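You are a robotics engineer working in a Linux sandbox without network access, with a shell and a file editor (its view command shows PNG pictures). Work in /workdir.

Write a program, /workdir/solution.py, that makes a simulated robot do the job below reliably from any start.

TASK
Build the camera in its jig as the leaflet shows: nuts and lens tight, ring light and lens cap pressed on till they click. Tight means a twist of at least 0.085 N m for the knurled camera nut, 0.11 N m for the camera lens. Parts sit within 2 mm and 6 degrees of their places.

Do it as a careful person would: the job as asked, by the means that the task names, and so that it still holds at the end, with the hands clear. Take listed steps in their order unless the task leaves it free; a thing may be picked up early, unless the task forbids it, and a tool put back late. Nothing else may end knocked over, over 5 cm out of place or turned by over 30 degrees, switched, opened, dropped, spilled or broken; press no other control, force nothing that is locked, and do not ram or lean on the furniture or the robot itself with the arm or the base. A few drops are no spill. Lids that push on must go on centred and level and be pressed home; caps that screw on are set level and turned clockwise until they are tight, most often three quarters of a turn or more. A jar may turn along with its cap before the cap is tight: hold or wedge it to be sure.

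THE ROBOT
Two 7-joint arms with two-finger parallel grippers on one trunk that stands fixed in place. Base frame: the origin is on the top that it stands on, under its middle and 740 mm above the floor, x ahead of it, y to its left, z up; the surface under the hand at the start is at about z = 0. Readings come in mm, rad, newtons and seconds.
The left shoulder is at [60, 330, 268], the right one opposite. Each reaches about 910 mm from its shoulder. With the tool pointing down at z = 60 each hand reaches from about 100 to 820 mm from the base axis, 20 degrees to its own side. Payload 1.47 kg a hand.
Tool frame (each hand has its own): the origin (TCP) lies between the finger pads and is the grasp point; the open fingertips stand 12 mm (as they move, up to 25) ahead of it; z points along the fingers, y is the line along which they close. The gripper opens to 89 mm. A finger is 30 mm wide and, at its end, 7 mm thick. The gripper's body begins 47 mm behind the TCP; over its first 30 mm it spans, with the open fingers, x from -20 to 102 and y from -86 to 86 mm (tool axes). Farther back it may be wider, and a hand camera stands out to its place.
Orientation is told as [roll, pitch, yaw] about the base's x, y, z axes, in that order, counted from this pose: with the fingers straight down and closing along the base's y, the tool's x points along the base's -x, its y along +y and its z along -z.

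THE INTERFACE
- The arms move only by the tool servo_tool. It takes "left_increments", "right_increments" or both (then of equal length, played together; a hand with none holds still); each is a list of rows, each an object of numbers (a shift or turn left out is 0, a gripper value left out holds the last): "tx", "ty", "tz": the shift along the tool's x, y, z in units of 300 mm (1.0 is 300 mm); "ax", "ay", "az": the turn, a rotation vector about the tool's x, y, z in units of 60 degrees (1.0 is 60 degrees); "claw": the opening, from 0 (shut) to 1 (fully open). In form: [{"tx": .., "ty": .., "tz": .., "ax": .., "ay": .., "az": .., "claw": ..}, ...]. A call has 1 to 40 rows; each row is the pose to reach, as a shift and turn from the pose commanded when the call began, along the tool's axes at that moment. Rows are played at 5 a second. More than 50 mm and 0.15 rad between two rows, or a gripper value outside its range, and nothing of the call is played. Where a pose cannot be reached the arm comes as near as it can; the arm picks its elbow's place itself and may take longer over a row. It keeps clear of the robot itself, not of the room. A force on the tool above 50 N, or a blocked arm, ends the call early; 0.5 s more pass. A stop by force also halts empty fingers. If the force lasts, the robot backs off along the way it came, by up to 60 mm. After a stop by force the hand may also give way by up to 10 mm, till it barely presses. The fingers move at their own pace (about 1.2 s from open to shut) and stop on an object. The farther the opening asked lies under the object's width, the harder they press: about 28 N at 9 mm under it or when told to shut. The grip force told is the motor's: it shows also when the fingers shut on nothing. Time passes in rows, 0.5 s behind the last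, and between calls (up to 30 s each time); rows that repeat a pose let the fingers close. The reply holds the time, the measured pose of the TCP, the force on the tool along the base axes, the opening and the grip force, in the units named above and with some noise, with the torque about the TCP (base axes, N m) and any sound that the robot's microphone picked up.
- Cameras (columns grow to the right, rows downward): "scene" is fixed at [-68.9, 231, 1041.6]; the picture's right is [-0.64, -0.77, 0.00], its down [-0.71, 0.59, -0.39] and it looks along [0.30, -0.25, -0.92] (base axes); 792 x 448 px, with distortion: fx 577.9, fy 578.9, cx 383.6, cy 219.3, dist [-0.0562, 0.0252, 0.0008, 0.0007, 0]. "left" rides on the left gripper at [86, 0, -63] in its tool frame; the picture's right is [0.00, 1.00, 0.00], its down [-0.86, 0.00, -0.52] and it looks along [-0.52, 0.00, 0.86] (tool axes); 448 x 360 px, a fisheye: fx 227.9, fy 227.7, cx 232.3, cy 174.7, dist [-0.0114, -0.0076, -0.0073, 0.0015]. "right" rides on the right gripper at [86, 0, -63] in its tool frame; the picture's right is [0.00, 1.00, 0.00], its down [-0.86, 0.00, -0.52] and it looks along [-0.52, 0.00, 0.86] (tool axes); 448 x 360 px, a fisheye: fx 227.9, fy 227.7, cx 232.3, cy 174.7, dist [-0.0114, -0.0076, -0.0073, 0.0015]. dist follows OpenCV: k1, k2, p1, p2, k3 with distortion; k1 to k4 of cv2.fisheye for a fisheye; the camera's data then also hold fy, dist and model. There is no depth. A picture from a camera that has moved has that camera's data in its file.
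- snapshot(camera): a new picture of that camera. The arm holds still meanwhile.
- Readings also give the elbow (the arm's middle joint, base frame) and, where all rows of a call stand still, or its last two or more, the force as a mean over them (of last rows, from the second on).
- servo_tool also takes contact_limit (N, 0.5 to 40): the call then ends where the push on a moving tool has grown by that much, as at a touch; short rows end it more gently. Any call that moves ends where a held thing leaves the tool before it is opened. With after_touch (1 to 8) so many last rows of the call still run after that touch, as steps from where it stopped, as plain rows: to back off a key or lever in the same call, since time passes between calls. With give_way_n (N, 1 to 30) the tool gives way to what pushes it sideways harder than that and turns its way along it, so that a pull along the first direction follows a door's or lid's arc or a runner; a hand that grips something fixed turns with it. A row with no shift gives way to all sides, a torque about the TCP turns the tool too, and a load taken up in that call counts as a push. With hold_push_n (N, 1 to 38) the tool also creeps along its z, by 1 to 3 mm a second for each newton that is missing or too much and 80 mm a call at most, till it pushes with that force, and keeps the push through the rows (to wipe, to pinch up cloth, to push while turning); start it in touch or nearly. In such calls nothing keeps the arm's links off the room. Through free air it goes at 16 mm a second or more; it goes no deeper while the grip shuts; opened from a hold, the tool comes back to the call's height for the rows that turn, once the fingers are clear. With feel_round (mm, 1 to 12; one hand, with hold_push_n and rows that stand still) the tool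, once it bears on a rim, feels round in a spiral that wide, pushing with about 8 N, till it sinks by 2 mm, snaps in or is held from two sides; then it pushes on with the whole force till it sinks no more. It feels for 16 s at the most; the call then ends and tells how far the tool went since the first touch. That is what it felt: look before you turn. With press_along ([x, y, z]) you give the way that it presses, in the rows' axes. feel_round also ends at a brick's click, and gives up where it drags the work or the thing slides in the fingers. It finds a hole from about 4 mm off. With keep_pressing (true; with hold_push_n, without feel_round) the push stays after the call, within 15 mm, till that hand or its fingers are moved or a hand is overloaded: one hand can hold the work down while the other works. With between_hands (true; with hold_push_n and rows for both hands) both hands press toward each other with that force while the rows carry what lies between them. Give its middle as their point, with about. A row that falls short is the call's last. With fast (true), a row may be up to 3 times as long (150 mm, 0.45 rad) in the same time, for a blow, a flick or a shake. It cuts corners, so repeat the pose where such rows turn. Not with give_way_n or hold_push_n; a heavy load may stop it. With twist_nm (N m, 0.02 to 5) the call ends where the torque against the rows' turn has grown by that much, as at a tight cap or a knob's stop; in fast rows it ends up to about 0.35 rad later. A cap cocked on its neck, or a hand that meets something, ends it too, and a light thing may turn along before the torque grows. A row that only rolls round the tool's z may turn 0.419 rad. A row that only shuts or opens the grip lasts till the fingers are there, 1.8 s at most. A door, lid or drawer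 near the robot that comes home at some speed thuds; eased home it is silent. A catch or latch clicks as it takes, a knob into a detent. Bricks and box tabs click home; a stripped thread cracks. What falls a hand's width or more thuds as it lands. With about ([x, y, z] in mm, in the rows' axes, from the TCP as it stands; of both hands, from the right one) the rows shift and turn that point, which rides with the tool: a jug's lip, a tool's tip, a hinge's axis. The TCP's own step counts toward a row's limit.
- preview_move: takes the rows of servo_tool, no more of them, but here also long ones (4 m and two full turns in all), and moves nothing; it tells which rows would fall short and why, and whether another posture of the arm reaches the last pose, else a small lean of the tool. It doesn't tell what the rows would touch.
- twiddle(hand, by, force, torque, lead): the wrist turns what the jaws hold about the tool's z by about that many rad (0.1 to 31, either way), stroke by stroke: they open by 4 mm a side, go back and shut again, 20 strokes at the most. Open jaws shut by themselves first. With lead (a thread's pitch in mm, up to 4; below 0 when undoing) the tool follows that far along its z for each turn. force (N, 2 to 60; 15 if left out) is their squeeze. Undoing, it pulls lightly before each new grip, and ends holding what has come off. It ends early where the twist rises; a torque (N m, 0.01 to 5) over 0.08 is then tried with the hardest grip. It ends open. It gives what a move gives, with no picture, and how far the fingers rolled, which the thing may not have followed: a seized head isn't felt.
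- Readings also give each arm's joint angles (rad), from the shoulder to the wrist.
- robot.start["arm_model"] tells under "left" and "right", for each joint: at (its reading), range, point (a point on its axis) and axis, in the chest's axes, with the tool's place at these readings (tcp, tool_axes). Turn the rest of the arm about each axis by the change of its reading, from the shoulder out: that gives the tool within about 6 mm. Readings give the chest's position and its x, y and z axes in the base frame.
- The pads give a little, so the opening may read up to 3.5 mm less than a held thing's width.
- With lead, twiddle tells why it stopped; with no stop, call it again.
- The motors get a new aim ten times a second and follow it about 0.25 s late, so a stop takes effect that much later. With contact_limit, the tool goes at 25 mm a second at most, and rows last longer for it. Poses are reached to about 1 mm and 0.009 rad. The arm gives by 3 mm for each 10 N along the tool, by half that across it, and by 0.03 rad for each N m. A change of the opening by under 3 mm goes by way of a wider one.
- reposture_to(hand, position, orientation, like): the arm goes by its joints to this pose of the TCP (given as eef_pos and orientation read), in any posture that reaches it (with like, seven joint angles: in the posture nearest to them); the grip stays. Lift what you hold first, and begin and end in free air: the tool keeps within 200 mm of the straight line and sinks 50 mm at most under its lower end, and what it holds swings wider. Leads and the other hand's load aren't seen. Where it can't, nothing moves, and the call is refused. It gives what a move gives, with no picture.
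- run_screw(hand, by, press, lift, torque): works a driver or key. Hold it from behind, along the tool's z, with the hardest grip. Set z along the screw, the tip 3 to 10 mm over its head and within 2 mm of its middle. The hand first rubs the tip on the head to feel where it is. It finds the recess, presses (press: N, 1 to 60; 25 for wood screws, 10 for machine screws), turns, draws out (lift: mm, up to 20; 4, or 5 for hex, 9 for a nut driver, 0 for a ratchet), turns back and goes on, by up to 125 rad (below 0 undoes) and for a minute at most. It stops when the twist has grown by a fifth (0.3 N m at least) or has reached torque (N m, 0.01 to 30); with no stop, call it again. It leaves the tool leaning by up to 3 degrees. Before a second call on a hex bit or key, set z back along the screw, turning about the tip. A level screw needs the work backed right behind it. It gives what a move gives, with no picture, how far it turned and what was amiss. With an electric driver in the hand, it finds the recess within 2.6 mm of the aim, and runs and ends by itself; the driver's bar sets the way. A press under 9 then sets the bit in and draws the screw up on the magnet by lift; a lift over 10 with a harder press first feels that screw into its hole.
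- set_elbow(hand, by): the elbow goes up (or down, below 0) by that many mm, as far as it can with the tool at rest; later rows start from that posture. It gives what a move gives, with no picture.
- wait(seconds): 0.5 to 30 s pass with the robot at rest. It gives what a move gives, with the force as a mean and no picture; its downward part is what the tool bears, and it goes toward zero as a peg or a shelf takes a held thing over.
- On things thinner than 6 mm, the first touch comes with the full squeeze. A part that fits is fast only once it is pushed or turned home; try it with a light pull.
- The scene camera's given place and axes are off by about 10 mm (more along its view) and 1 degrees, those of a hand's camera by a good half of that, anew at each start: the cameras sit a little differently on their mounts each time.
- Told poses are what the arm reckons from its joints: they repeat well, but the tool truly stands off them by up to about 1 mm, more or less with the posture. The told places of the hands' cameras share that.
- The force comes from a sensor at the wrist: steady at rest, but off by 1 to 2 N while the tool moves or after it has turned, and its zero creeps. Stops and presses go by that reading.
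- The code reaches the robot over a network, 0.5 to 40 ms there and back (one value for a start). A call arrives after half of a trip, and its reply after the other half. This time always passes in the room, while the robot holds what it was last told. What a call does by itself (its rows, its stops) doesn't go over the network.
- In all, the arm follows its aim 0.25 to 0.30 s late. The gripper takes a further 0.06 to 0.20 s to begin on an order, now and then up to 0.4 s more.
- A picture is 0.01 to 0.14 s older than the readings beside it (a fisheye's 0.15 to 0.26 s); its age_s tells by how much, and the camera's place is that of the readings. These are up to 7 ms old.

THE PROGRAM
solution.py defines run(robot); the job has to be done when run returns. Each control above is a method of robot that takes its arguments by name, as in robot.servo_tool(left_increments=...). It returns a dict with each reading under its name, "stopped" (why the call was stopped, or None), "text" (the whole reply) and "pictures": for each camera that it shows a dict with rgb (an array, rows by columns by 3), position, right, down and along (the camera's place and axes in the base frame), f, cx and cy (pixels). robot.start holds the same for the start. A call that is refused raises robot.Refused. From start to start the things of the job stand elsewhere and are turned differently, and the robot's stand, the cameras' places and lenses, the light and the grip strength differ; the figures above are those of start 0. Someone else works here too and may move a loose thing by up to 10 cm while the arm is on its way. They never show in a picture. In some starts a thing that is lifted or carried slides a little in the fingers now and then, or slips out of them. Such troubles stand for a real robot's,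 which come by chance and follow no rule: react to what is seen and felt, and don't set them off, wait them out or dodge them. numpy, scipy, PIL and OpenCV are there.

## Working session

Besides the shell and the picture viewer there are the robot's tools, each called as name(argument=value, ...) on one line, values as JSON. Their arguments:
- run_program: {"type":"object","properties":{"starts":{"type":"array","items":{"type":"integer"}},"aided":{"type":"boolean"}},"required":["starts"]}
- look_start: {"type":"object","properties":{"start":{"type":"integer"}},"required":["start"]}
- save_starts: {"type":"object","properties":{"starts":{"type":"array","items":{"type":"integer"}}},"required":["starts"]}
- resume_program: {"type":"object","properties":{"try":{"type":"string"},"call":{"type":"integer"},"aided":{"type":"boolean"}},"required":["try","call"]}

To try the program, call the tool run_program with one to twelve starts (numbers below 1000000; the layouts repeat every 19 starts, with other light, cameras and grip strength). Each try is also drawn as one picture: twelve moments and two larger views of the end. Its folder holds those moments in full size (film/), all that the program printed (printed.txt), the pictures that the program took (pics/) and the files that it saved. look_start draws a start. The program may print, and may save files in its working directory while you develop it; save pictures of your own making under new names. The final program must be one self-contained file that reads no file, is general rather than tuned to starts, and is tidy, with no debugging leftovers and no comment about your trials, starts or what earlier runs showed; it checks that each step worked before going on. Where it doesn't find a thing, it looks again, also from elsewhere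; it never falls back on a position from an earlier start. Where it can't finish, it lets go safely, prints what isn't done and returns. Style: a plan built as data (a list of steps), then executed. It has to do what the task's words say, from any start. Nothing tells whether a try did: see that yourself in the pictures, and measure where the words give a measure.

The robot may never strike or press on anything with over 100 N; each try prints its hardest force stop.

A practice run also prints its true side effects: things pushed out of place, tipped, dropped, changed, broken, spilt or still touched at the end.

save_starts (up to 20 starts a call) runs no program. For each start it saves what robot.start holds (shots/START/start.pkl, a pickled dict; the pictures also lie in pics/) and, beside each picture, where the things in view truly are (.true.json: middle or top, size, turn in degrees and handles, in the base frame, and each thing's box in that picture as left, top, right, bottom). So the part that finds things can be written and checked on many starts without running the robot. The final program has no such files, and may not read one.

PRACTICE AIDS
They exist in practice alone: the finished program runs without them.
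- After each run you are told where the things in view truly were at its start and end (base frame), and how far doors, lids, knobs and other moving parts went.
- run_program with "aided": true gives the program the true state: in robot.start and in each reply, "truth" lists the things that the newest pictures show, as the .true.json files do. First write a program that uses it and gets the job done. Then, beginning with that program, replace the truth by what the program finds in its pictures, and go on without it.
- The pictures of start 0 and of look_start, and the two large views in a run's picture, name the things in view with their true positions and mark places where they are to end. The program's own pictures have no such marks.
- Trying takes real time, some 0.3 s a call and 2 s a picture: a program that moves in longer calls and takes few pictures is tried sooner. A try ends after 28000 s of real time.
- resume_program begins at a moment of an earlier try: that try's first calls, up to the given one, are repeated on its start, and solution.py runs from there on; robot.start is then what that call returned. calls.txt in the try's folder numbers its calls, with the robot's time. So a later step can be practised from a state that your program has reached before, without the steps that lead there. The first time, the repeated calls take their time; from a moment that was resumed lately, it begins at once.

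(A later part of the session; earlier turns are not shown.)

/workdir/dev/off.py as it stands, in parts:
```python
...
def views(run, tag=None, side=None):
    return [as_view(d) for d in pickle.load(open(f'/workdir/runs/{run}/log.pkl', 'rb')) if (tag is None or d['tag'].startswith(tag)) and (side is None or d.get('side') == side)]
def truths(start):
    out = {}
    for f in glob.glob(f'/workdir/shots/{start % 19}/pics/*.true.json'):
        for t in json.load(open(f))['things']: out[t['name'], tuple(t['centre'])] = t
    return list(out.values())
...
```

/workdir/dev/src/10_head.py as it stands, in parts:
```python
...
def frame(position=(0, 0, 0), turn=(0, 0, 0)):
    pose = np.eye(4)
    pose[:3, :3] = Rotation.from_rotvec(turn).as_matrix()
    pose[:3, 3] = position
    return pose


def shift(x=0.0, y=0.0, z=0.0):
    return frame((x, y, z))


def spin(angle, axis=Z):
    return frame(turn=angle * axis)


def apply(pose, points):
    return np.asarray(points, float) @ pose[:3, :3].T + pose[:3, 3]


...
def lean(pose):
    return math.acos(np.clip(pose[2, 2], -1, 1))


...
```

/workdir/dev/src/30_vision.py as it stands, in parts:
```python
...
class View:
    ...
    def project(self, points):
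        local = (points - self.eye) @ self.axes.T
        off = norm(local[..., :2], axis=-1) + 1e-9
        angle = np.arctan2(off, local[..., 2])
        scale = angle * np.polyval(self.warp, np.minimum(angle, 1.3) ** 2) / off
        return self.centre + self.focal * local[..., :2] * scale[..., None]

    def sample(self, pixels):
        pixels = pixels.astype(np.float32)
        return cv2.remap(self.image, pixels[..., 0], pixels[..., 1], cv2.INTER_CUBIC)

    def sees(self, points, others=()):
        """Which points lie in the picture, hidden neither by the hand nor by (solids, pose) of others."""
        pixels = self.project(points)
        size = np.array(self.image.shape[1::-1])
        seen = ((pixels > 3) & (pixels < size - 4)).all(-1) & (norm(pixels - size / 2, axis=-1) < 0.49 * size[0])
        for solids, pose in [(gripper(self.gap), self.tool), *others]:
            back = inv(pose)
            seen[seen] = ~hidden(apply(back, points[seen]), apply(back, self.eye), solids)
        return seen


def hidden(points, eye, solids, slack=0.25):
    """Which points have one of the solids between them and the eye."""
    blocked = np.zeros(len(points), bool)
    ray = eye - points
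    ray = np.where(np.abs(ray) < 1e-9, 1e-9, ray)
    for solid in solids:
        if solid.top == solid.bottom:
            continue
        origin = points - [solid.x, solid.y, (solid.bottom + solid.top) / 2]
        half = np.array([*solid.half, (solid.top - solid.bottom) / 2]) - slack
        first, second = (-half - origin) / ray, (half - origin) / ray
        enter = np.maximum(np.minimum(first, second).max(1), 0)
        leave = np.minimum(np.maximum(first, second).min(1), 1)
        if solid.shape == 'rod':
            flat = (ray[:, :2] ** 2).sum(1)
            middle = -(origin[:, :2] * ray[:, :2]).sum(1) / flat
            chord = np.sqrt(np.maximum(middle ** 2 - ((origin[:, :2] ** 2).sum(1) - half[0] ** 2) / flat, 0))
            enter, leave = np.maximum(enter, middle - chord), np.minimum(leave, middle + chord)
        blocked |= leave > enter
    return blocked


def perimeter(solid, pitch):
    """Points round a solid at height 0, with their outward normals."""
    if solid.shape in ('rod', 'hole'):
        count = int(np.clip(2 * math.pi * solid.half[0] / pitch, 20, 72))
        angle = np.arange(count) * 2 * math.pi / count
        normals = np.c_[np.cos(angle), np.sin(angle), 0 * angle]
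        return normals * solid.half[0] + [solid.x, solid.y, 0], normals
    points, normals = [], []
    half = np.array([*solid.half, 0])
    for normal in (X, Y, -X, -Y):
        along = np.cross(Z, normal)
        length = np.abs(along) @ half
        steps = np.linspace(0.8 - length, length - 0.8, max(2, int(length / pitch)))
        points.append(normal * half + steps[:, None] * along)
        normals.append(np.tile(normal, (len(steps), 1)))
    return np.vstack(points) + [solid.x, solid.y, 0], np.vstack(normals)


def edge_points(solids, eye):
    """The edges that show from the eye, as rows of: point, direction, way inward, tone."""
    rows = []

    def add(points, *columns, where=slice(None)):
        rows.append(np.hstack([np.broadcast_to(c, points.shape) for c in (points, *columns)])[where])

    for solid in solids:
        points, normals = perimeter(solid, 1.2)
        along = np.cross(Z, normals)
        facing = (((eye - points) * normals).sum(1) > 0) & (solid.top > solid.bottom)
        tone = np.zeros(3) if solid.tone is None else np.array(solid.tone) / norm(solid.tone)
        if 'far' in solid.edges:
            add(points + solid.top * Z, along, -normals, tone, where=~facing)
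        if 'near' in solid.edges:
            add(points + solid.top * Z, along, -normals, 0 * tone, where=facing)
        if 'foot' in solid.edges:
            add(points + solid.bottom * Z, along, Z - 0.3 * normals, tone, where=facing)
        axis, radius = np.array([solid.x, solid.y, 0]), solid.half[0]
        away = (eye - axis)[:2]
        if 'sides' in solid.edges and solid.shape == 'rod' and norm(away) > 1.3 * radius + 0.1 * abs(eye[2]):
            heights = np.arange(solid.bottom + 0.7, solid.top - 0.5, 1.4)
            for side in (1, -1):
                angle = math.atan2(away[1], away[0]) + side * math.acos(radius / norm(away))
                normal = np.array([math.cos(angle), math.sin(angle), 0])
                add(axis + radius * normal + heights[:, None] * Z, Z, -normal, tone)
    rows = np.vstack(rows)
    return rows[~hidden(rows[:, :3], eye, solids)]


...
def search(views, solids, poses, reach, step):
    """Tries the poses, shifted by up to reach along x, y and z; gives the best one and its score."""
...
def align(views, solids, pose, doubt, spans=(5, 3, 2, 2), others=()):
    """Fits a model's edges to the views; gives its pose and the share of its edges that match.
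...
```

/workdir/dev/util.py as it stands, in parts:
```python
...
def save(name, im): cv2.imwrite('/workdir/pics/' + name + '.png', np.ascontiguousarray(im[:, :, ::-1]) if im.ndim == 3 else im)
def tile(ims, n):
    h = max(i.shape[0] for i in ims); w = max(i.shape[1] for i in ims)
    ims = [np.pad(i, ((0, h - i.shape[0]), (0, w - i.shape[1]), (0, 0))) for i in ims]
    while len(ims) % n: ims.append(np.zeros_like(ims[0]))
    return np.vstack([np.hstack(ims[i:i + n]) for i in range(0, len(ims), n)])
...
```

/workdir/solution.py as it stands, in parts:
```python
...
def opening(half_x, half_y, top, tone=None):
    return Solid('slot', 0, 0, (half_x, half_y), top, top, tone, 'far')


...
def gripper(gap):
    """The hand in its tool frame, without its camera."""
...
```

View /workdir/pics/a.png

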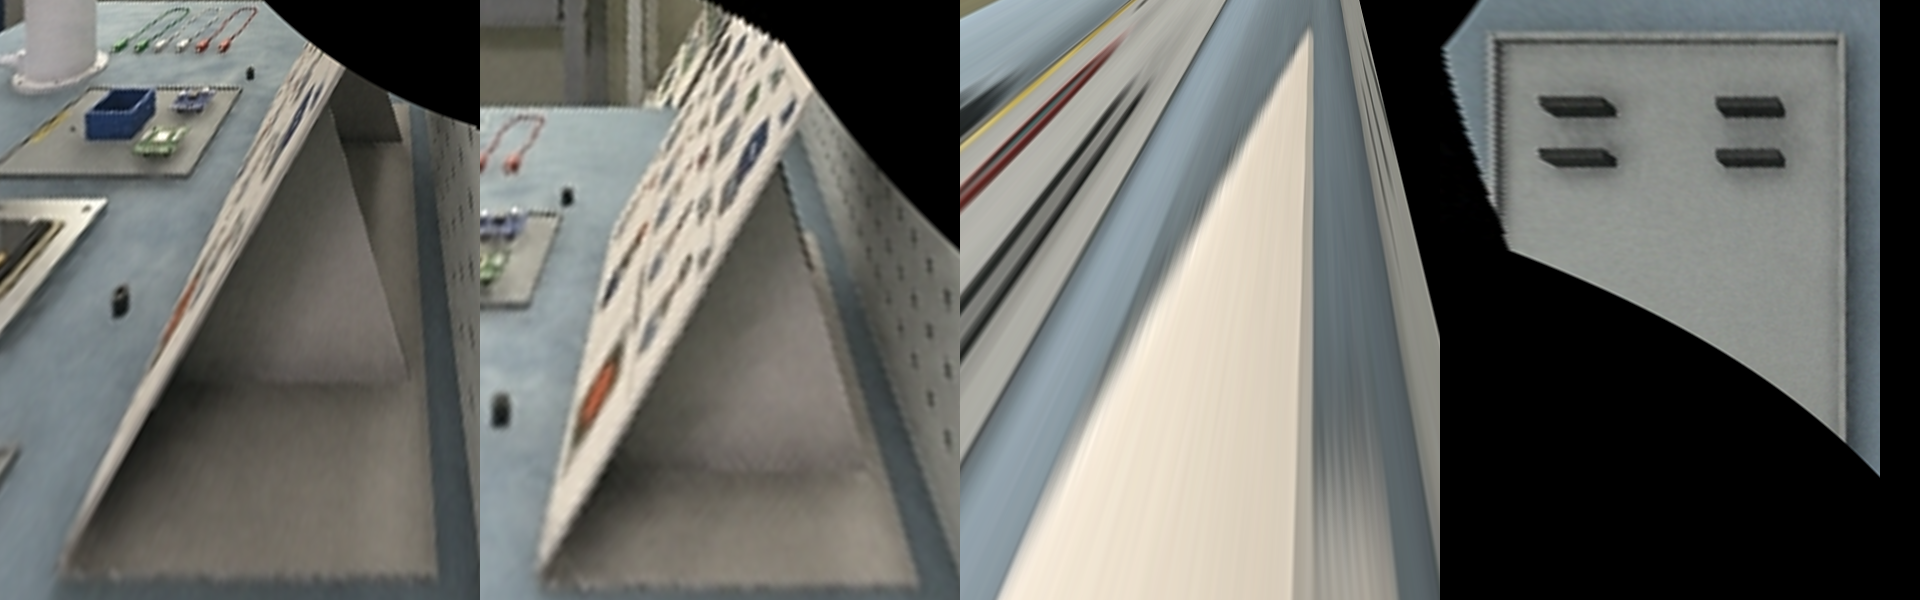

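```bash
cd /workdir/dev; mkdir -p old; cp src/*.py old/; cat > src/20_shapes.py <<'E'
# ---------------------------------------------------------------- shapes

# An upright box, rod or opening. 'tone' is the way its colour differs from what lies round it (None:
# any way); 'edges' names those that pictures show well: its outline along the 'top' rim, the 'foot'
# and the 'sides', and the 'crease' of the top rim that faces the camera.
Solid = namedtuple('Solid', 'shape x y half bottom top tone edges')

OUTLINE, RIM = 'top foot sides', 'top crease'
BRIGHT, DARK, WARM = (1, 1, 1), (-1, -1, -1), (1, 0.3, -0.6)
BRASS, ORANGE, RED = (0.7, 0.2, -1), (1, -0.4, -1), (0.6, -1, -1)
GREEN, BLUE = (-1, 0.2, -0.6), (-1, -0.6, 0.8)
STUDS, POSTS = ((19, -19), (-19, 19)), ((19, 19), (-19, -19))
STUD_TOP = 78.0


def box(half_x, half_y, bottom, top, tone=None, edges='', at=(0, 0)):
    return Solid('box', *at, (half_x, half_y), bottom, top, tone, edges)


def rod(radius, bottom, top, tone=None, edges='', at=(0, 0)):
    return Solid('rod', *at, (radius, radius), bottom, top, tone, edges)


def hole(radius, top, tone=DARK, at=(0, 0)):
    return rod(radius, top, top, tone, 'top', at)


def moved(solids, x, y, z):
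    return [s._replace(x=s.x + x, y=s.y + y, bottom=s.bottom + z, top=s.top + z) for s in solids]


def skin(solids, pitch):
    """Points all over the faces of solids, at most pitch apart."""
    points = []
    for solid in solids:
        axes = [np.linspace(low, high, 2 + int((high - low) / pitch)) for low, high in ((-1 * solid.half[0], solid.half[0]), (-solid.half[1], solid.half[1]), (solid.bottom, solid.top))]
        for across in range(3):
            faces = [axis[[0, -1]] if k == across else axis for k, axis in enumerate(axes)]
            grid = np.stack(np.meshgrid(*faces), -1).reshape(-1, 3)
            if solid.shape == 'rod':
                grid[:, :2] /= np.maximum(norm(grid[:, :2], axis=1) / solid.half[0], 1)[:, None]
            points.append(grid + [solid.x, solid.y, 0])
    return np.vstack(points)


def fingertip(gap):
    """How far the fingertips stand ahead of the TCP: they swing on links 55 mm long."""
    return math.sqrt(55 ** 2 - (gap / 2 - 9) ** 2) - 30


def fingers(gap):
    tip, inner = fingertip(gap), gap / 2
    return [box(half_x, half_y, tip - 40, tip - short, at=(0, side * (inner + out)))
            for half_x, half_y, short, out in ((15.6, 3.4, 0, 3.4), (11, 3, 6, 9.5)) for side in (1, -1)]


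def palm(gap):
    """The rest of the hand in its tool frame: finger links, body and wrist."""
    tip, inner = fingertip(gap), gap / 2
    solids = [box(21, 50, -62, -47), box(38, 52, -150, -62), rod(43, -290, -150)]
    for side in (1, -1):
        solids += [box(15, 13, tip - 75, tip - 38, at=(0, side * (inner + 14))),
                   box(8, 12, tip - 85, tip - 50, at=(0, side * min(inner + 38, 74)))]
    return solids


HAND_CAMERA = [box(17, 16, -88, -47, at=(86, 0)), box(22, 8, -120, -75, at=(58, 0))]

# Where a part is gripped: its width there, the heights between which the pads can bear on it, the
# height that the fingertips best reach down to, and the height that they have to stay above.
Grip = namedtuple('Grip', 'width low high bite floor', defaults=(-99,))


@dataclass(eq=False)
class Part:
    """A kind of thing; its frame lies in the middle of its underside."""
    name: str
    solids: list
    sides: int          # how many times a turn it looks the same; 0 if it is round
    spot: tuple         # radius and tone of the patch that shows where to look for it
    grip: Grip = None
    rolls: bool = False  # whether it can lie on its side

    @property
    def height(self):
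        return max(solid.top for solid in self.solids)

    @property
    def radius(self):
        return max(self.solids[0].half)


def tray(ribs, pins):
    solids = [box(115, 92, 0, 5), box(115, 92, 9, 9, None, 'top')]
    for side in (1, -1):
        solids += [box(1.5, 92, 5, 9, at=(side * 113.5, 0)), box(115, 1.5, 5, 9, at=(0, side * 90.5))]
    return solids + ribs + [rod(2, 5, 11, DARK, 'top', at) for at in pins] + [
        box(5.5, 29, 5, 5, (0.5, 0.3, -1), 'top', (-103, 0))]


def board(tone):
    return [box(24, 24, 0, 1.6, tone, OUTLINE)] + [hole(2.5, 1.6, None, at) for at in STUDS]


BACK = ([box(29.2, 29.2, 16, 27.4, DARK, 'top'), box(25.7, 25.7, 27, 31)]
        + [rod(3, 31, 35, BRIGHT, RIM, at) for at in POSTS]
        + [rod(4.5, 31, 35, BRASS, RIM, at) for at in STUDS]
        + [rod(1.9, 35, STUD_TOP, None, 'sides', at) for at in STUDS])
JIG = Part('jig', [box(54.2, 67.3, 0, 15.5, None, RIM), box(35.2, 35.2, 16, 22.5, BRASS, 'top')] + BACK,
           2, (28, DARK))
BOARD_TRAY = Part('board tray', tray([box(2, 16, 5, 15, at=(x, y)) for x in (49, 75) for y in (44, -44)],
                                     ((-66, 43), (-66, -12))), 1, (85, WARM))
OPTICS_TRAY = Part('optics tray', tray([box(2, 16, 5, 15, DARK, OUTLINE, (x, 42)) for x in (52, 76)],
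                                       ((-73.5, 7), (-73.5, 51))), 1, (85, WARM))
LEAFLET = Part('leaflet', [box(146, 210, -4, 0, (1, 0.8, 0.5), OUTLINE, (146, 0))], 1, (110, WARM))
LEAFLET_LEAN = spin(-math.radians(65), Y)

POWER_BOARD = Part('power board', board(BLUE) + [box(6, 6, 1.6, 8)] + [
    rod(4, 1.6, 12, at=at) for at in ((14, 4), (-14, -4))], 2, (24, BLUE), Grip(48, 0, 1.6, -2.2))
SENSOR_BOARD = Part('sensor board', board(GREEN) + [box(8, 9, 1.6, 4)] + [
    box(2.5, 9, 1.6, 6, at=(x, 0)) for x in (18, -18)], 2, (24, GREEN), Grip(48, 0, 1.6, -3))
SPACER = Part('spacer', [rod(5.9, 0, 16, DARK, OUTLINE), hole(3, 16)], 0, (7, DARK), Grip(12, 0, 16, 6), True)
SHELL = Part('shell', [box(29, 29, 0, 34, BLUE, OUTLINE), box(26, 26, 34, 34, DARK, 'top')], 4,
             (29, (-1, -0.9, -0.4)), Grip(58, 0, 34, 15))
PLATE = Part('front plate', [box(29, 29, 0, 5.8, None, RIM), rod(12.7, 5.8, 12.8), hole(10.9, 12.8, None)]
             + [hole(2.5, 5.8, DARK, at) for at in STUDS], 2, (7, DARK), Grip(25.4, 6, 13, 7.2, 7))
NUT = Part('nut', [rod(7, 0, 14.8, BRASS, OUTLINE), hole(2.2, 14.8)], 0, (7, BRASS), Grip(14, 0, 15, 5.5), True)
FILTER = Part('infrared filter', [rod(9.9, 0, 12, RED, OUTLINE + ' crease'), hole(7.4, 12, (-1, 0, 0))], 0,
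              (10, (0.1, -1, -1)), Grip(20, 0, 12, 6), True)
LENS = Part('lens', [rod(16.5, 0, 25, DARK, OUTLINE), rod(12.6, 25, 49.5, DARK, 'top sides')], 0, (16, DARK),
            Grip(33, 0, 25, 15), True)
RING = Part('ring light', [rod(27, 0, 12.3, BRIGHT, RIM), hole(24.8, 12.3), hole(16, 12.3, BRIGHT),
                           hole(13.1, 12.3)], 0, (25, (0, -0.4, -1)), Grip(54, 0, 12, 3))
CAP = Part('lens cap', [rod(15.8, 0, 11.8, ORANGE, OUTLINE + ' crease')], 0, (15, ORANGE), Grip(32, 0, 12, 3))


E
python3 - <<'E'
import re
p='/workdir/dev/src/30_vision.py'; s=open(p).read()
s=s.replace("[(gripper(self.gap), self.tool), *others]","[(fingers(self.gap) + palm(self.gap), self.tool), *others]")
s=s.replace("if solid.shape in ('rod', 'hole'):","if solid.shape == 'rod':")
s=s.replace("max(2, int(length / pitch)))","int(np.clip(length / pitch, 2, 50)))")
a=s.index("        facing = (((eye - points)"); b=s.index("        axis, radius =")
s=s[:a]+'''        facing = (((eye - points) * normals).sum(1) > 0) & (solid.top > solid.bottom)
        above, below = eye[2] > solid.top, eye[2] < solid.bottom
        tone = np.zeros(3) if solid.tone is None else np.array(solid.tone) / norm(solid.tone)
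        if 'top' in solid.edges:
            add(points + solid.top * Z, along, -normals if above else -Z, tone, where=facing != above)
        if 'crease' in solid.edges:
            add(points + solid.top * Z, along, -normals, 0 * tone, where=facing & above)
        if 'foot' in solid.edges:
            add(points + solid.bottom * Z, along, -normals if below else Z, tone, where=facing != below)
'''+s[b:]
s=s.replace("""    for solid in solids:
        points, normals = perimeter(solid, 1.2)""","""    for solid in (solid for solid in solids if solid.edges):
        points, normals = perimeter(solid, 1.2)""")
s+='''

E
'''[:2]
open(p,'w').write(s.rstrip('\n')+'\n\n\n')
E
cat > src/35_find.py <<'E'
# ---------------------------------------------------------------- finding things

FIELD = np.array([[-120.0, 760.0], [-720.0, 720.0]])  # the stretch of table that is mapped, in x and y


def nearest_views(views, place, others, count):
    seeing = [view for view in views if view.sees(np.array([place + 15 * Z]), others)[0]]
    return sorted(seeing, key=lambda view: norm(view.eye - place))[:count]


class Overhead:
    """The table as seen from straight above, pieced together from views."""
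    CELL = 2.0

    def __init__(self, views, others):
        x, y = (np.arange(low, high, self.CELL) for low, high in FIELD)
        self.places = np.stack(np.meshgrid(x, y, 10.0, indexing='ij'), -1)[:, :, 0]
        coarse = self.places[1::3, 1::3]
        total, self.cover = 0.0, 0.0
        for view in views:
            seen = view.sees(coarse.reshape(-1, 3), others).reshape(coarse.shape[:2])
            weight = cv2.erode(seen * (400 / norm(coarse - view.eye, axis=2)) ** 8, None)
            weight = cv2.resize(weight, (len(y), len(x)))
            total += view.sample(view.project(self.places)) * weight[..., None]
            self.cover += weight
        self.colour = total / (self.cover[..., None] + 1e-12)

    def spots(self, radius, tone, free):
        """Places on the free ground where a patch of this radius stands out in this tone, the plainest first."""
        known = (self.cover > 1e-3).astype(np.float32)
        inner, outer = (cv2.GaussianBlur(np.dstack([self.colour * known[..., None], known]).astype(np.float32),
                                         (0, 0), share * radius / self.CELL) for share in (0.55, 1.5))
        difference = inner[..., :3] / (inner[..., 3:] + 1e-6) - outer[..., :3] / (outer[..., 3:] + 1e-6)
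        along = difference @ tone / norm(tone)
        strength = (along - 0.7 * np.sqrt(np.maximum((difference ** 2).sum(2) - along ** 2, 0))) * known
        size = 2 * int(radius / self.CELL) + 1
        peaks = (strength == cv2.dilate(strength, np.ones((size, size)))) & (strength > 1.5)
        places = self.places[peaks][np.argsort(-strength[peaks])] * [1, 1, 0]
        return [place for place in places if free(place)]


def stances(part, step):
    """The ways that a thing may stand or lie, close enough together for a search by this step."""
    def turns(period, radius):
        count = math.ceil(period * radius / (2 * step))
        return [spin(period * k / count) for k in range(count)]

    if part is LEAFLET:
        return [spin(angle) @ LEAFLET_LEAN for angle in np.arange(-5, 6) * 0.06]
    poses = turns(2 * math.pi / part.sides, part.radius) if part.sides else [np.eye(4)]
    if part.rolls:
        lying = shift(z=part.radius) @ spin(math.pi / 2, Y) @ shift(z=-part.height / 2)
        poses += [turn @ lying for turn in turns(2 * math.pi, max(part.height / 2, 1.9 * step))]
    return poses


def locate(views, part, place, others=()):
    """The pose of a thing that lies near the place, and how well it matches."""
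    step = float(np.clip(part.radius / 9, 2, 8))
    reach = 5 * step if part.grip else 0.55 * part.radius
    rise = 8 if part.grip else 0
    poses = [frame(place + rise * Z) @ stance for stance in stances(part, step)]
    found = []
    for lying in {lean(pose) > 1 for pose in poses}:
        pose, _ = search(views, part.solids, [p for p in poses if (lean(p) > 1) == lying], (reach, reach, rise), step)
        found.append(refine(views, part, pose, step, others))
    return max(found, key=lambda result: result[1] - 0.08 * (lean(result[0]) > 1))


def refine(views, part, pose, slack, others=()):
    """Improves a pose that is right to within slack."""
    turn = slack / part.radius
    middle = frame(apply(pose, part.height / 2 * Z))
    turns = [spin(angle) for angle in ((-turn, 0, turn) if part.sides or lean(pose) > 1 else (0,))]
    if part is PLATE:
        turns += [frame(turn=(x, y, 0)) for x, y in itertools.product((-0.26, -0.13, 0, 0.13, 0.26), repeat=2)]
    poses = [middle @ change @ inv(middle) @ pose for change in turns]
    pose, _ = search(views, part.solids, poses, (slack, slack, 1.5 * slack if part.grip else 0), slack / 2)
    tilt = 0.1 if lean(pose) > 1 and part.grip or part is PLATE else 1e-4
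    doubt = [2, 2, 2 if part.grip or part is LEAFLET else 1e-3, tilt, tilt, 0.05 if part.sides else 1e-4]
    return align(views, part.solids, pose, doubt, (3, 2, 2), others)


E
cat > t3.py <<'E'
exec(open('/workdir/dev/off.py').read())
NAMES = {JIG:'camera jig', LEAFLET:'camera leaflet', OPTICS_TRAY:'camera optics tray', BOARD_TRAY:'camera board tray', SHELL:'camera shell', POWER_BOARD:'power board', SENSOR_BOARD:'sensor board', RING:'ring light', CAP:'lens cap', LENS:'camera lens', FILTER:'infrared filter', NUT:'knurled camera nut', PLATE:'front plate', SPACER:'board spacer'}
ROBOT = [([rod(66,0,12), rod(50,0,400)], shift(60,y)) for y in (330,-330)] + [([rod(48,0,45), rod(16,0,1000), box(35,22,45,100,at=(25,0))], np.eye(4))]
for run in sys.argv[1:]:
    s = int(run.split('start')[1]); V = views(run, 'survey'); T = truths(s)
    t0 = time.time(); O = Overhead(V, ROBOT); print('==', s, round(time.time() - t0, 1))
    for part, name in NAMES.items():
        t0 = time.time()
        tr = [t for t in T if t['name'] == name]
        if part is JIG and not tr: tr = [t for t in T if t['name'] == 'camera back']
        P = O.spots(*part.spot, lambda p: True); out = []
        for k, p in enumerate(P[:6]):
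            vs = nearest_views(V, p, ROBOT, 4 if part.grip else 6)
            if not vs: continue
            pose, m = locate(vs, part, p, ROBOT)
            c = apply(pose, part.height / 2 * Z) + (96 * X if part is LEAFLET else 0)
            d = min([norm(c[:2] - t['centre'][:2]) for t in tr] or [99])
            out.append(f'{m:.2f}' + ('L' if lean(pose) > 1 else '') + (f'*({d:.1f},z{pose[2,3]:.0f},t{math.degrees(lean(pose)):.0f})' if d < 15 else ''))
        print(f'{part.name:16s}{time.time() - t0:4.1f}s', ' '.join(out))
E
python3 t3.py 022_start1 022_start3 022_start13 022_start14
```

```text
  File "<stdin>", line 20
    s+='''
       ^
SyntaxError: unterminated triple-quoted string literal (detected at line 21)
bash: syntax error near unexpected token `('
bash: `            out.append(f'{m:.2f}' + ('L' if lean(pose) > 1 else '') + (f'*({d:.1f},z{pose[2,3]:.0f},t{math.degrees(lean(pose)):.0f})' if d < 15 else ''))'
```

```bash
cd /workdir/dev; ls src; python3 - <<'EOF'
p='/workdir/dev/src/30_vision.py'; s=open(p).read()
s=s.replace("[(gripper(self.gap), self.tool), *others]","[(fingers(self.gap) + palm(self.gap), self.tool), *others]")
s=s.replace("if solid.shape in ('rod', 'hole'):","if solid.shape == 'rod':")
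s=s.replace("max(2, int(length / pitch)))","int(np.clip(length / pitch, 2, 50)))")
a=s.index("        facing = (((eye - points)"); b=s.index("        axis, radius =")
s=s[:a]+'''        facing = (((eye - points) * normals).sum(1) > 0) & (solid.top > solid.bottom)
        above, below = eye[2] > solid.top, eye[2] < solid.bottom
        tone = np.zeros(3) if solid.tone is None else np.array(solid.tone) / norm(solid.tone)
        if 'top' in solid.edges:
            add(points + solid.top * Z, along, -normals if above else -Z, tone, where=facing != above)
        if 'crease' in solid.edges:
            add(points + solid.top * Z, along, -normals, 0 * tone, where=facing & above)
        if 'foot' in solid.edges:
            add(points + solid.bottom * Z, along, -normals if below else Z, tone, where=facing != below)
'''+s[b:]
s=s.replace("""    for solid in solids:
        points, normals = perimeter(solid, 1.2)""","""    for solid in (solid for solid in solids if solid.edges):
        points, normals = perimeter(solid, 1.2)""")
open(p,'w').write(s.rstrip('\n')+'\n\n\n')
EOF
cat > src/35_find.py <<'EOF'
# ---------------------------------------------------------------- finding things

FIELD = np.array([[-120.0, 760.0], [-720.0, 720.0]])  # the stretch of table that is mapped, in x and y


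def nearest_views(views, place, others, count):
    seeing = [view for view in views if view.sees(np.array([place + 15 * Z]), others)[0]]
    return sorted(seeing, key=lambda view: norm(view.eye - place))[:count]


class Overhead:
    """The table as seen from straight above, pieced together from views."""
    CELL = 2.0

    def __init__(self, views, others):
        x, y = (np.arange(low, high, self.CELL) for low, high in FIELD)
        self.places = np.stack(np.meshgrid(x, y, 10.0, indexing='ij'), -1)[:, :, 0]
        coarse = self.places[1::3, 1::3]
        total, self.cover = 0.0, 0.0
        for view in views:
            seen = view.sees(coarse.reshape(-1, 3), others).reshape(coarse.shape[:2])
            weight = cv2.erode(seen * (400 / norm(coarse - view.eye, axis=2)) ** 8, None)
            weight = cv2.resize(weight, (len(y), len(x)))
            total += view.sample(view.project(self.places)) * weight[..., None]
            self.cover += weight
        self.colour = total / (self.cover[..., None] + 1e-12)

    def spots(self, radius, tone, free):
        """Places on the free ground where a patch of this radius stands out in this tone, the plainest first."""
        known = (self.cover > 1e-3).astype(np.float32)
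        inner, outer = (cv2.GaussianBlur(np.dstack([self.colour * known[..., None], known]).astype(np.float32),
                                         (0, 0), share * radius / self.CELL) for share in (0.55, 1.5))
        difference = inner[..., :3] / (inner[..., 3:] + 1e-6) - outer[..., :3] / (outer[..., 3:] + 1e-6)
        along = difference @ tone / norm(tone)
        strength = (along - 0.7 * np.sqrt(np.maximum((difference ** 2).sum(2) - along ** 2, 0))) * known
        size = 2 * int(radius / self.CELL) + 1
        peaks = (strength == cv2.dilate(strength, np.ones((size, size)))) & (strength > 1.5)
        places = self.places[peaks][np.argsort(-strength[peaks])] * [1, 1, 0]
        return [place for place in places if free(place)]


def stances(part, step):
    """The ways that a thing may stand or lie, close enough together for a search by this step."""
    def turns(period, radius):
        count = math.ceil(period * radius / (2 * step))
        return [spin(period * k / count) for k in range(count)]

    if part is LEAFLET:
        return [spin(angle) @ LEAFLET_LEAN for angle in np.arange(-5, 6) * 0.06]
    poses = turns(2 * math.pi / part.sides, part.radius) if part.sides else [np.eye(4)]
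    if part.rolls:
        lying = shift(z=part.radius) @ spin(math.pi / 2, Y) @ shift(z=-part.height / 2)
        poses += [turn @ lying for turn in turns(2 * math.pi, max(part.height / 2, 1.9 * step))]
    return poses


def locate(views, part, place, others=()):
    """The pose of a thing that lies near the place, and how well it matches."""
    step = float(np.clip(part.radius / 9, 2, 8))
    reach = 5 * step if part.grip else 0.55 * part.radius
    rise = 8 if part.grip else 0
    poses = [frame(place + rise * Z) @ stance for stance in stances(part, step)]
    found = []
    for lying in {lean(pose) > 1 for pose in poses}:
        pose, _ = search(views, part.solids, [p for p in poses if (lean(p) > 1) == lying], (reach, reach, rise), step)
        found.append(refine(views, part, pose, step, others))
    return max(found, key=lambda result: result[1] - 0.08 * (lean(result[0]) > 1))


def refine(views, part, pose, slack, others=()):
    """Improves a pose that is right to within slack."""
    turn = slack / part.radius
    middle = frame(apply(pose, part.height / 2 * Z))
    turns = [spin(angle) for angle in ((-turn, 0, turn) if part.sides or lean(pose) > 1 else (0,))]
    if part is PLATE:
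        turns += [frame(turn=(x, y, 0)) for x, y in itertools.product((-0.26, -0.13, 0, 0.13, 0.26), repeat=2)]
    poses = [middle @ change @ inv(middle) @ pose for change in turns]
    pose, _ = search(views, part.solids, poses, (slack, slack, 1.5 * slack if part.grip else 0), slack / 2)
    tilt = 0.1 if lean(pose) > 1 and part.grip or part is PLATE else 1e-4
    doubt = [2, 2, 2 if part.grip or part is LEAFLET else 1e-3, tilt, tilt, 0.05 if part.sides else 1e-4]
    return align(views, part.solids, pose, doubt, (3, 2, 2), others)


EOF
cat > t3.py <<'EOF'
exec(open('/workdir/dev/off.py').read())
NAMES = {JIG:'camera jig', LEAFLET:'camera leaflet', OPTICS_TRAY:'camera optics tray', BOARD_TRAY:'camera board tray', SHELL:'camera shell', POWER_BOARD:'power board', SENSOR_BOARD:'sensor board', RING:'ring light', CAP:'lens cap', LENS:'camera lens', FILTER:'infrared filter', NUT:'knurled camera nut', PLATE:'front plate', SPACER:'board spacer'}
ROBOT = [([rod(66,0,12), rod(50,0,400)], shift(60,y)) for y in (330,-330)] + [([rod(48,0,45), rod(16,0,1000), box(35,22,45,100,at=(25,0))], np.eye(4))]
for run in sys.argv[1:]:
    s = int(run.split('start')[1]); V = views(run, 'survey'); T = truths(s)
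    t0 = time.time(); O = Overhead(V, ROBOT); print('==', s, round(time.time() - t0, 1))
    for part, name in NAMES.items():
        t0 = time.time()
        tr = [t for t in T if t['name'] == name]
        if part is JIG and not tr: tr = [t for t in T if t['name'] == 'camera back']
        P = O.spots(*part.spot, lambda p: True); out = []
        for k, p in enumerate(P[:6]):
            vs = nearest_views(V, p, ROBOT, 4 if part.grip else 6)
            if not vs: continue
            pose, m = locate(vs, part, p, ROBOT)
            c = apply(pose, part.height / 2 * Z) + (96 * X if part is LEAFLET else 0)
            d = min([norm(c[:2] - t['centre'][:2]) for t in tr] or [99])
            out.append(f'{m:.2f}' + ('L' if lean(pose) > 1 else '') + (f'*({d:.1f},z{pose[2,3]:.0f},t{math.degrees(lean(pose)):.0f})' if d < 15 else ''))
        print(f'{part.name:16s}{time.time() - t0:4.1f}s', ' '.join(out))
EOF
python3 t3.py 022_start1 022_start3 > /tmp/a.txt & python3 t3.py 022_start13 022_start14 > /tmp/b.txt; wait; cat /tmp/a.txt /tmp/b.txt
```

```text
10_head.py
20_shapes.py
30_vision.py
40_hand.py
50_calib.py
== 1 2.8
jig              5.9s 0.76*(0.8,z-0,t0) 0.13 0.18 0.15 0.19 0.24
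leaflet          4.8s 0.09L 0.11L 0.48L 0.54L 0.58L 0.33L
optics tray     15.8s 0.11 0.35*(2.7,z-0,t0) 0.35 0.70 0.27 0.24
board tray      12.6s 0.08 0.52 0.55 0.29 0.34 0.31
shell            3.3s 0.42 0.85*(0.9,z5,t0) 0.12 0.13 0.14 0.24
power board      6.8s 0.19 0.37 0.35 0.16 0.31 0.88*(0.8,z14,t0)
sensor board     6.9s 0.34 0.41 0.36 0.61*(0.8,z14,t0) 0.34 0.23
ring light       1.2s 0.25 0.15 0.16 0.18 0.20 0.21
lens cap         1.4s 0.81*(0.4,z4,t0) 0.30 0.31 0.34 0.36 0.20
lens            18.9s 0.71*(0.5,z3,t0) 0.37L 0.27 0.15 0.14 0.58L
infrared filter  5.9s 0.62L 0.58L 0.67L 0.41L 0.62L 0.75*(0.5,z-1,t0)
nut              6.5s 0.82*(0.4,z-1,t0) 0.78*(0.5,z-0,t0) 0.72L 0.34 0.38L 0.32
front plate      7.4s 0.34 0.30 0.87*(0.5,z8,t4) 0.23 0.24 0.48
spacer           5.0s 0.26 0.47L 0.65L 0.19 0.22 0.79L
== 3 3.0
jig              7.7s 0.65*(1.1,z-0,t0) 0.19 0.20 0.19 0.44 0.21
leaflet          5.6s 0.36L 0.10L 0.30L 0.56L*(0.5,z3,t65)
optics tray     16.3s 0.27 0.55*(1.2,z-0,t0) 0.45 0.27 0.18 0.22
board tray      13.0s 0.31 0.62 0.57 0.39 0.18 0.25
shell            3.8s 0.41 0.17 0.71*(0.4,z3,t0) 0.24 0.14 0.11
power board      8.7s 0.29 0.19 0.21 0.55*(0.7,z14,t0) 0.25 0.43
sensor board     7.6s 0.40 0.36 0.30 0.26 0.35 0.42*(8.5,z13,t0)
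ring light       1.3s 0.28 0.18 0.74*(0.7,z-1,t0) 0.14 0.26 0.25
lens cap         1.6s 0.85*(1.6,z-5,t0) 0.27 0.28 0.30 0.36 0.44
lens            28.9s 0.61*(1.4,z-1,t0) 0.30L 0.23 0.34 0.19 0.23
infrared filter  8.5s 0.58L 0.60L 0.54L 0.81L*(1.4,z11,t101) 0.51L 0.35L
nut              8.6s 0.64*(0.9,z-2,t0) 0.42 0.34 0.53L 0.36 0.40L
front plate     12.7s 0.63*(3.5,z3,t6) 0.42 0.44 0.14 0.38 0.44
spacer          10.0s 0.63L 0.65L 0.31 0.88*(1.3,z-0,t0) 0.55L 0.42
== 13 3.0
jig              5.4s 0.71*(0.3,z-0,t0) 0.16 0.20 0.25 0.24 0.14
leaflet          7.6s 0.13L 0.12L 0.52L 0.12L 0.12L 0.11L
optics tray     16.9s 0.22 0.27 0.35 0.34*(2.7,z-0,t0) 0.14
board tray      13.4s 0.28 0.30 0.45 0.52 0.17
shell            2.5s 0.35 0.19 0.84*(0.7,z1,t0) 0.22 0.13 0.21
power board      7.0s 0.24 0.36 0.31 0.28 0.13 0.19
sensor board     6.4s 0.39 0.37 0.37 0.39*(6.7,z15,t0) 0.21 0.24
ring light       1.1s 0.23 0.20 0.14 0.19 0.18 0.18
lens cap         1.4s 0.84*(0.8,z-4,t0) 0.33 0.34 0.33 0.37 0.24
lens            17.2s 0.67*(1.1,z-2,t0) 0.34L 0.33L 0.45L 0.20 0.63L
infrared filter  5.9s 0.35 0.61L 0.63L 0.64L 0.63L 0.74L*(0.5,z9,t100)
nut              6.9s 0.78*(1.0,z-2,t0) 0.39 0.33 0.76*(0.6,z3,t0) 0.39 0.31
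front plate      6.7s 0.83*(0.6,z-1,t1) 0.47 0.29 0.35 0.57 0.36
spacer           5.3s 0.55 0.73L 0.35 0.41 0.60L 0.35L
== 14 2.7
jig              7.0s 0.59*(0.8,z-0,t0) 0.13 0.24 0.17 0.38 0.14
leaflet          7.5s 0.61L 0.24L 0.10L 0.24L 0.35L 0.09L
optics tray     15.1s 0.38 0.27*(11.6,z-0,t0) 0.39 0.21 0.21 0.12
board tray      12.8s 0.72 0.28 0.42 0.24 0.27 0.12
shell            2.7s 0.34 0.32 0.13 0.79*(0.8,z1,t0) 0.39 0.25
power board      7.7s 0.33 0.21 0.73*(1.0,z11,t0) 0.18 0.18 0.18
sensor board     6.4s 0.37 0.37 0.19 0.22 0.39 0.45*(7.4,z10,t0)
ring light       1.4s 0.18 0.15 0.23 0.20 0.18 0.64*(1.1,z-2,t0)
lens cap         1.8s 0.69*(0.5,z-2,t0) 0.28 0.28 0.33 0.20 0.33
lens            19.5s 0.62*(1.8,z4,t0) 0.44 0.22 0.29L 0.28L 0.57L
infrared filter  9.0s 0.53L 0.51L 0.31 0.66L 0.36L 0.64L
nut              9.3s 0.76*(0.5,z-1,t0) 0.65*(1.0,z4,t0) 0.44 0.30 0.32 0.33
front plate     11.6s 0.72*(0.7,z-1,t1) 0.24 0.17 0.11 0.39 0.29
spacer          13.1s 0.44 0.28 0.80*(1.4,z-1,t0) 0.63*(0.7,z-1,t0) 0.37L 0.20
```

```bash
cd /workdir/dev; cat > t4.py <<'EOF'
exec(open('/workdir/dev/off.py').read())
ROBOT = [([rod(66,0,12), rod(50,0,400)], shift(60,y)) for y in (330,-330)] + [([rod(48,0,45), rod(16,0,1000), box(35,22,45,100,at=(25,0))], np.eye(4))]
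SP = {'camera back':(0,20),'camera shell':(0,27),'power board':(0,21),'sensor board':(14,22),'ring light':(17,24),'lens cap':(0,12),'camera lens':(0,13),'infrared filter':(6,10),'knurled camera nut':(0,5.5),'front plate':(0,5.5),'board spacer':(0,4.5),'camera board tray':(30,70)}
res = {}; crops=[]
for s in (1,3,13,14):
    V = views(f'022_start{s}', 'survey'); T = truths(s)
    for v in V: v.image = v.image / np.median(v.image[20:230:3, 90:360:3].reshape(-1,3), 0) * 128
    O = Overhead(V, ROBOT)
    row=[]
    for t in sorted(T, key=lambda t:t['name']):
        if t['name'] in SP:
            d = norm(O.places[..., :2] - t['centre'][:2], axis=-1); a, b = SP[t['name']]
            c = O.colour[(d >= a) & (d <= b)].mean(0) / 128
            res.setdefault(t['name'], []).append(c)
    crops.append(O.colour[50:400][::-1, ::-1].clip(0,255).astype(np.uint8))
for k, v in res.items(): print(f'{k:20s}', ' '.join('(%.2f %.2f %.2f)' % tuple(c) for c in v))
save('a', tile(crops, 2))
EOF
python3 t4.py
```

```text
board spacer         (0.38 0.37 0.36) (0.38 0.37 0.36) (0.37 0.36 0.35) (0.37 0.36 0.35) (0.46 0.43 0.42) (0.45 0.44 0.44) (0.40 0.38 0.37) (0.43 0.41 0.39)
camera back          (0.45 0.42 0.40) (0.44 0.41 0.39) (0.47 0.43 0.40) (0.47 0.43 0.40)
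camera board tray    (0.87 0.83 0.82) (0.84 0.81 0.81) (1.13 1.05 0.99)
camera lens          (0.41 0.39 0.37) (0.29 0.29 0.27) (0.32 0.31 0.30) (0.37 0.34 0.32)
camera shell         (0.50 0.51 0.58) (0.48 0.48 0.53) (0.40 0.45 0.55) (0.53 0.52 0.56)
front plate          (0.61 0.56 0.52) (0.82 0.74 0.69) (0.55 0.52 0.49) (0.56 0.52 0.48)
infrared filter      (0.90 0.59 0.57) (0.80 0.51 0.48) (0.82 0.51 0.47) (0.88 0.59 0.57)
knurled camera nut   (1.33 1.01 0.51) (1.41 1.07 0.51) (0.96 0.72 0.36) (1.17 0.91 0.50) (1.32 1.00 0.49) (1.34 1.01 0.48) (1.25 0.94 0.46) (1.38 1.05 0.52)
lens cap             (1.71 0.78 0.44) (1.74 0.79 0.44) (1.72 0.80 0.45) (1.73 0.79 0.44)
power board          (0.56 0.60 0.79) (0.56 0.60 0.80) (0.56 0.60 0.80) (0.58 0.61 0.81)
ring light           (1.08 0.92 0.66) (0.96 0.81 0.54) (0.99 0.84 0.57) (1.04 0.88 0.60)
sensor board         (0.72 0.86 0.66) (0.72 0.87 0.67) (0.71 0.85 0.65) (0.73 0.87 0.67)
```

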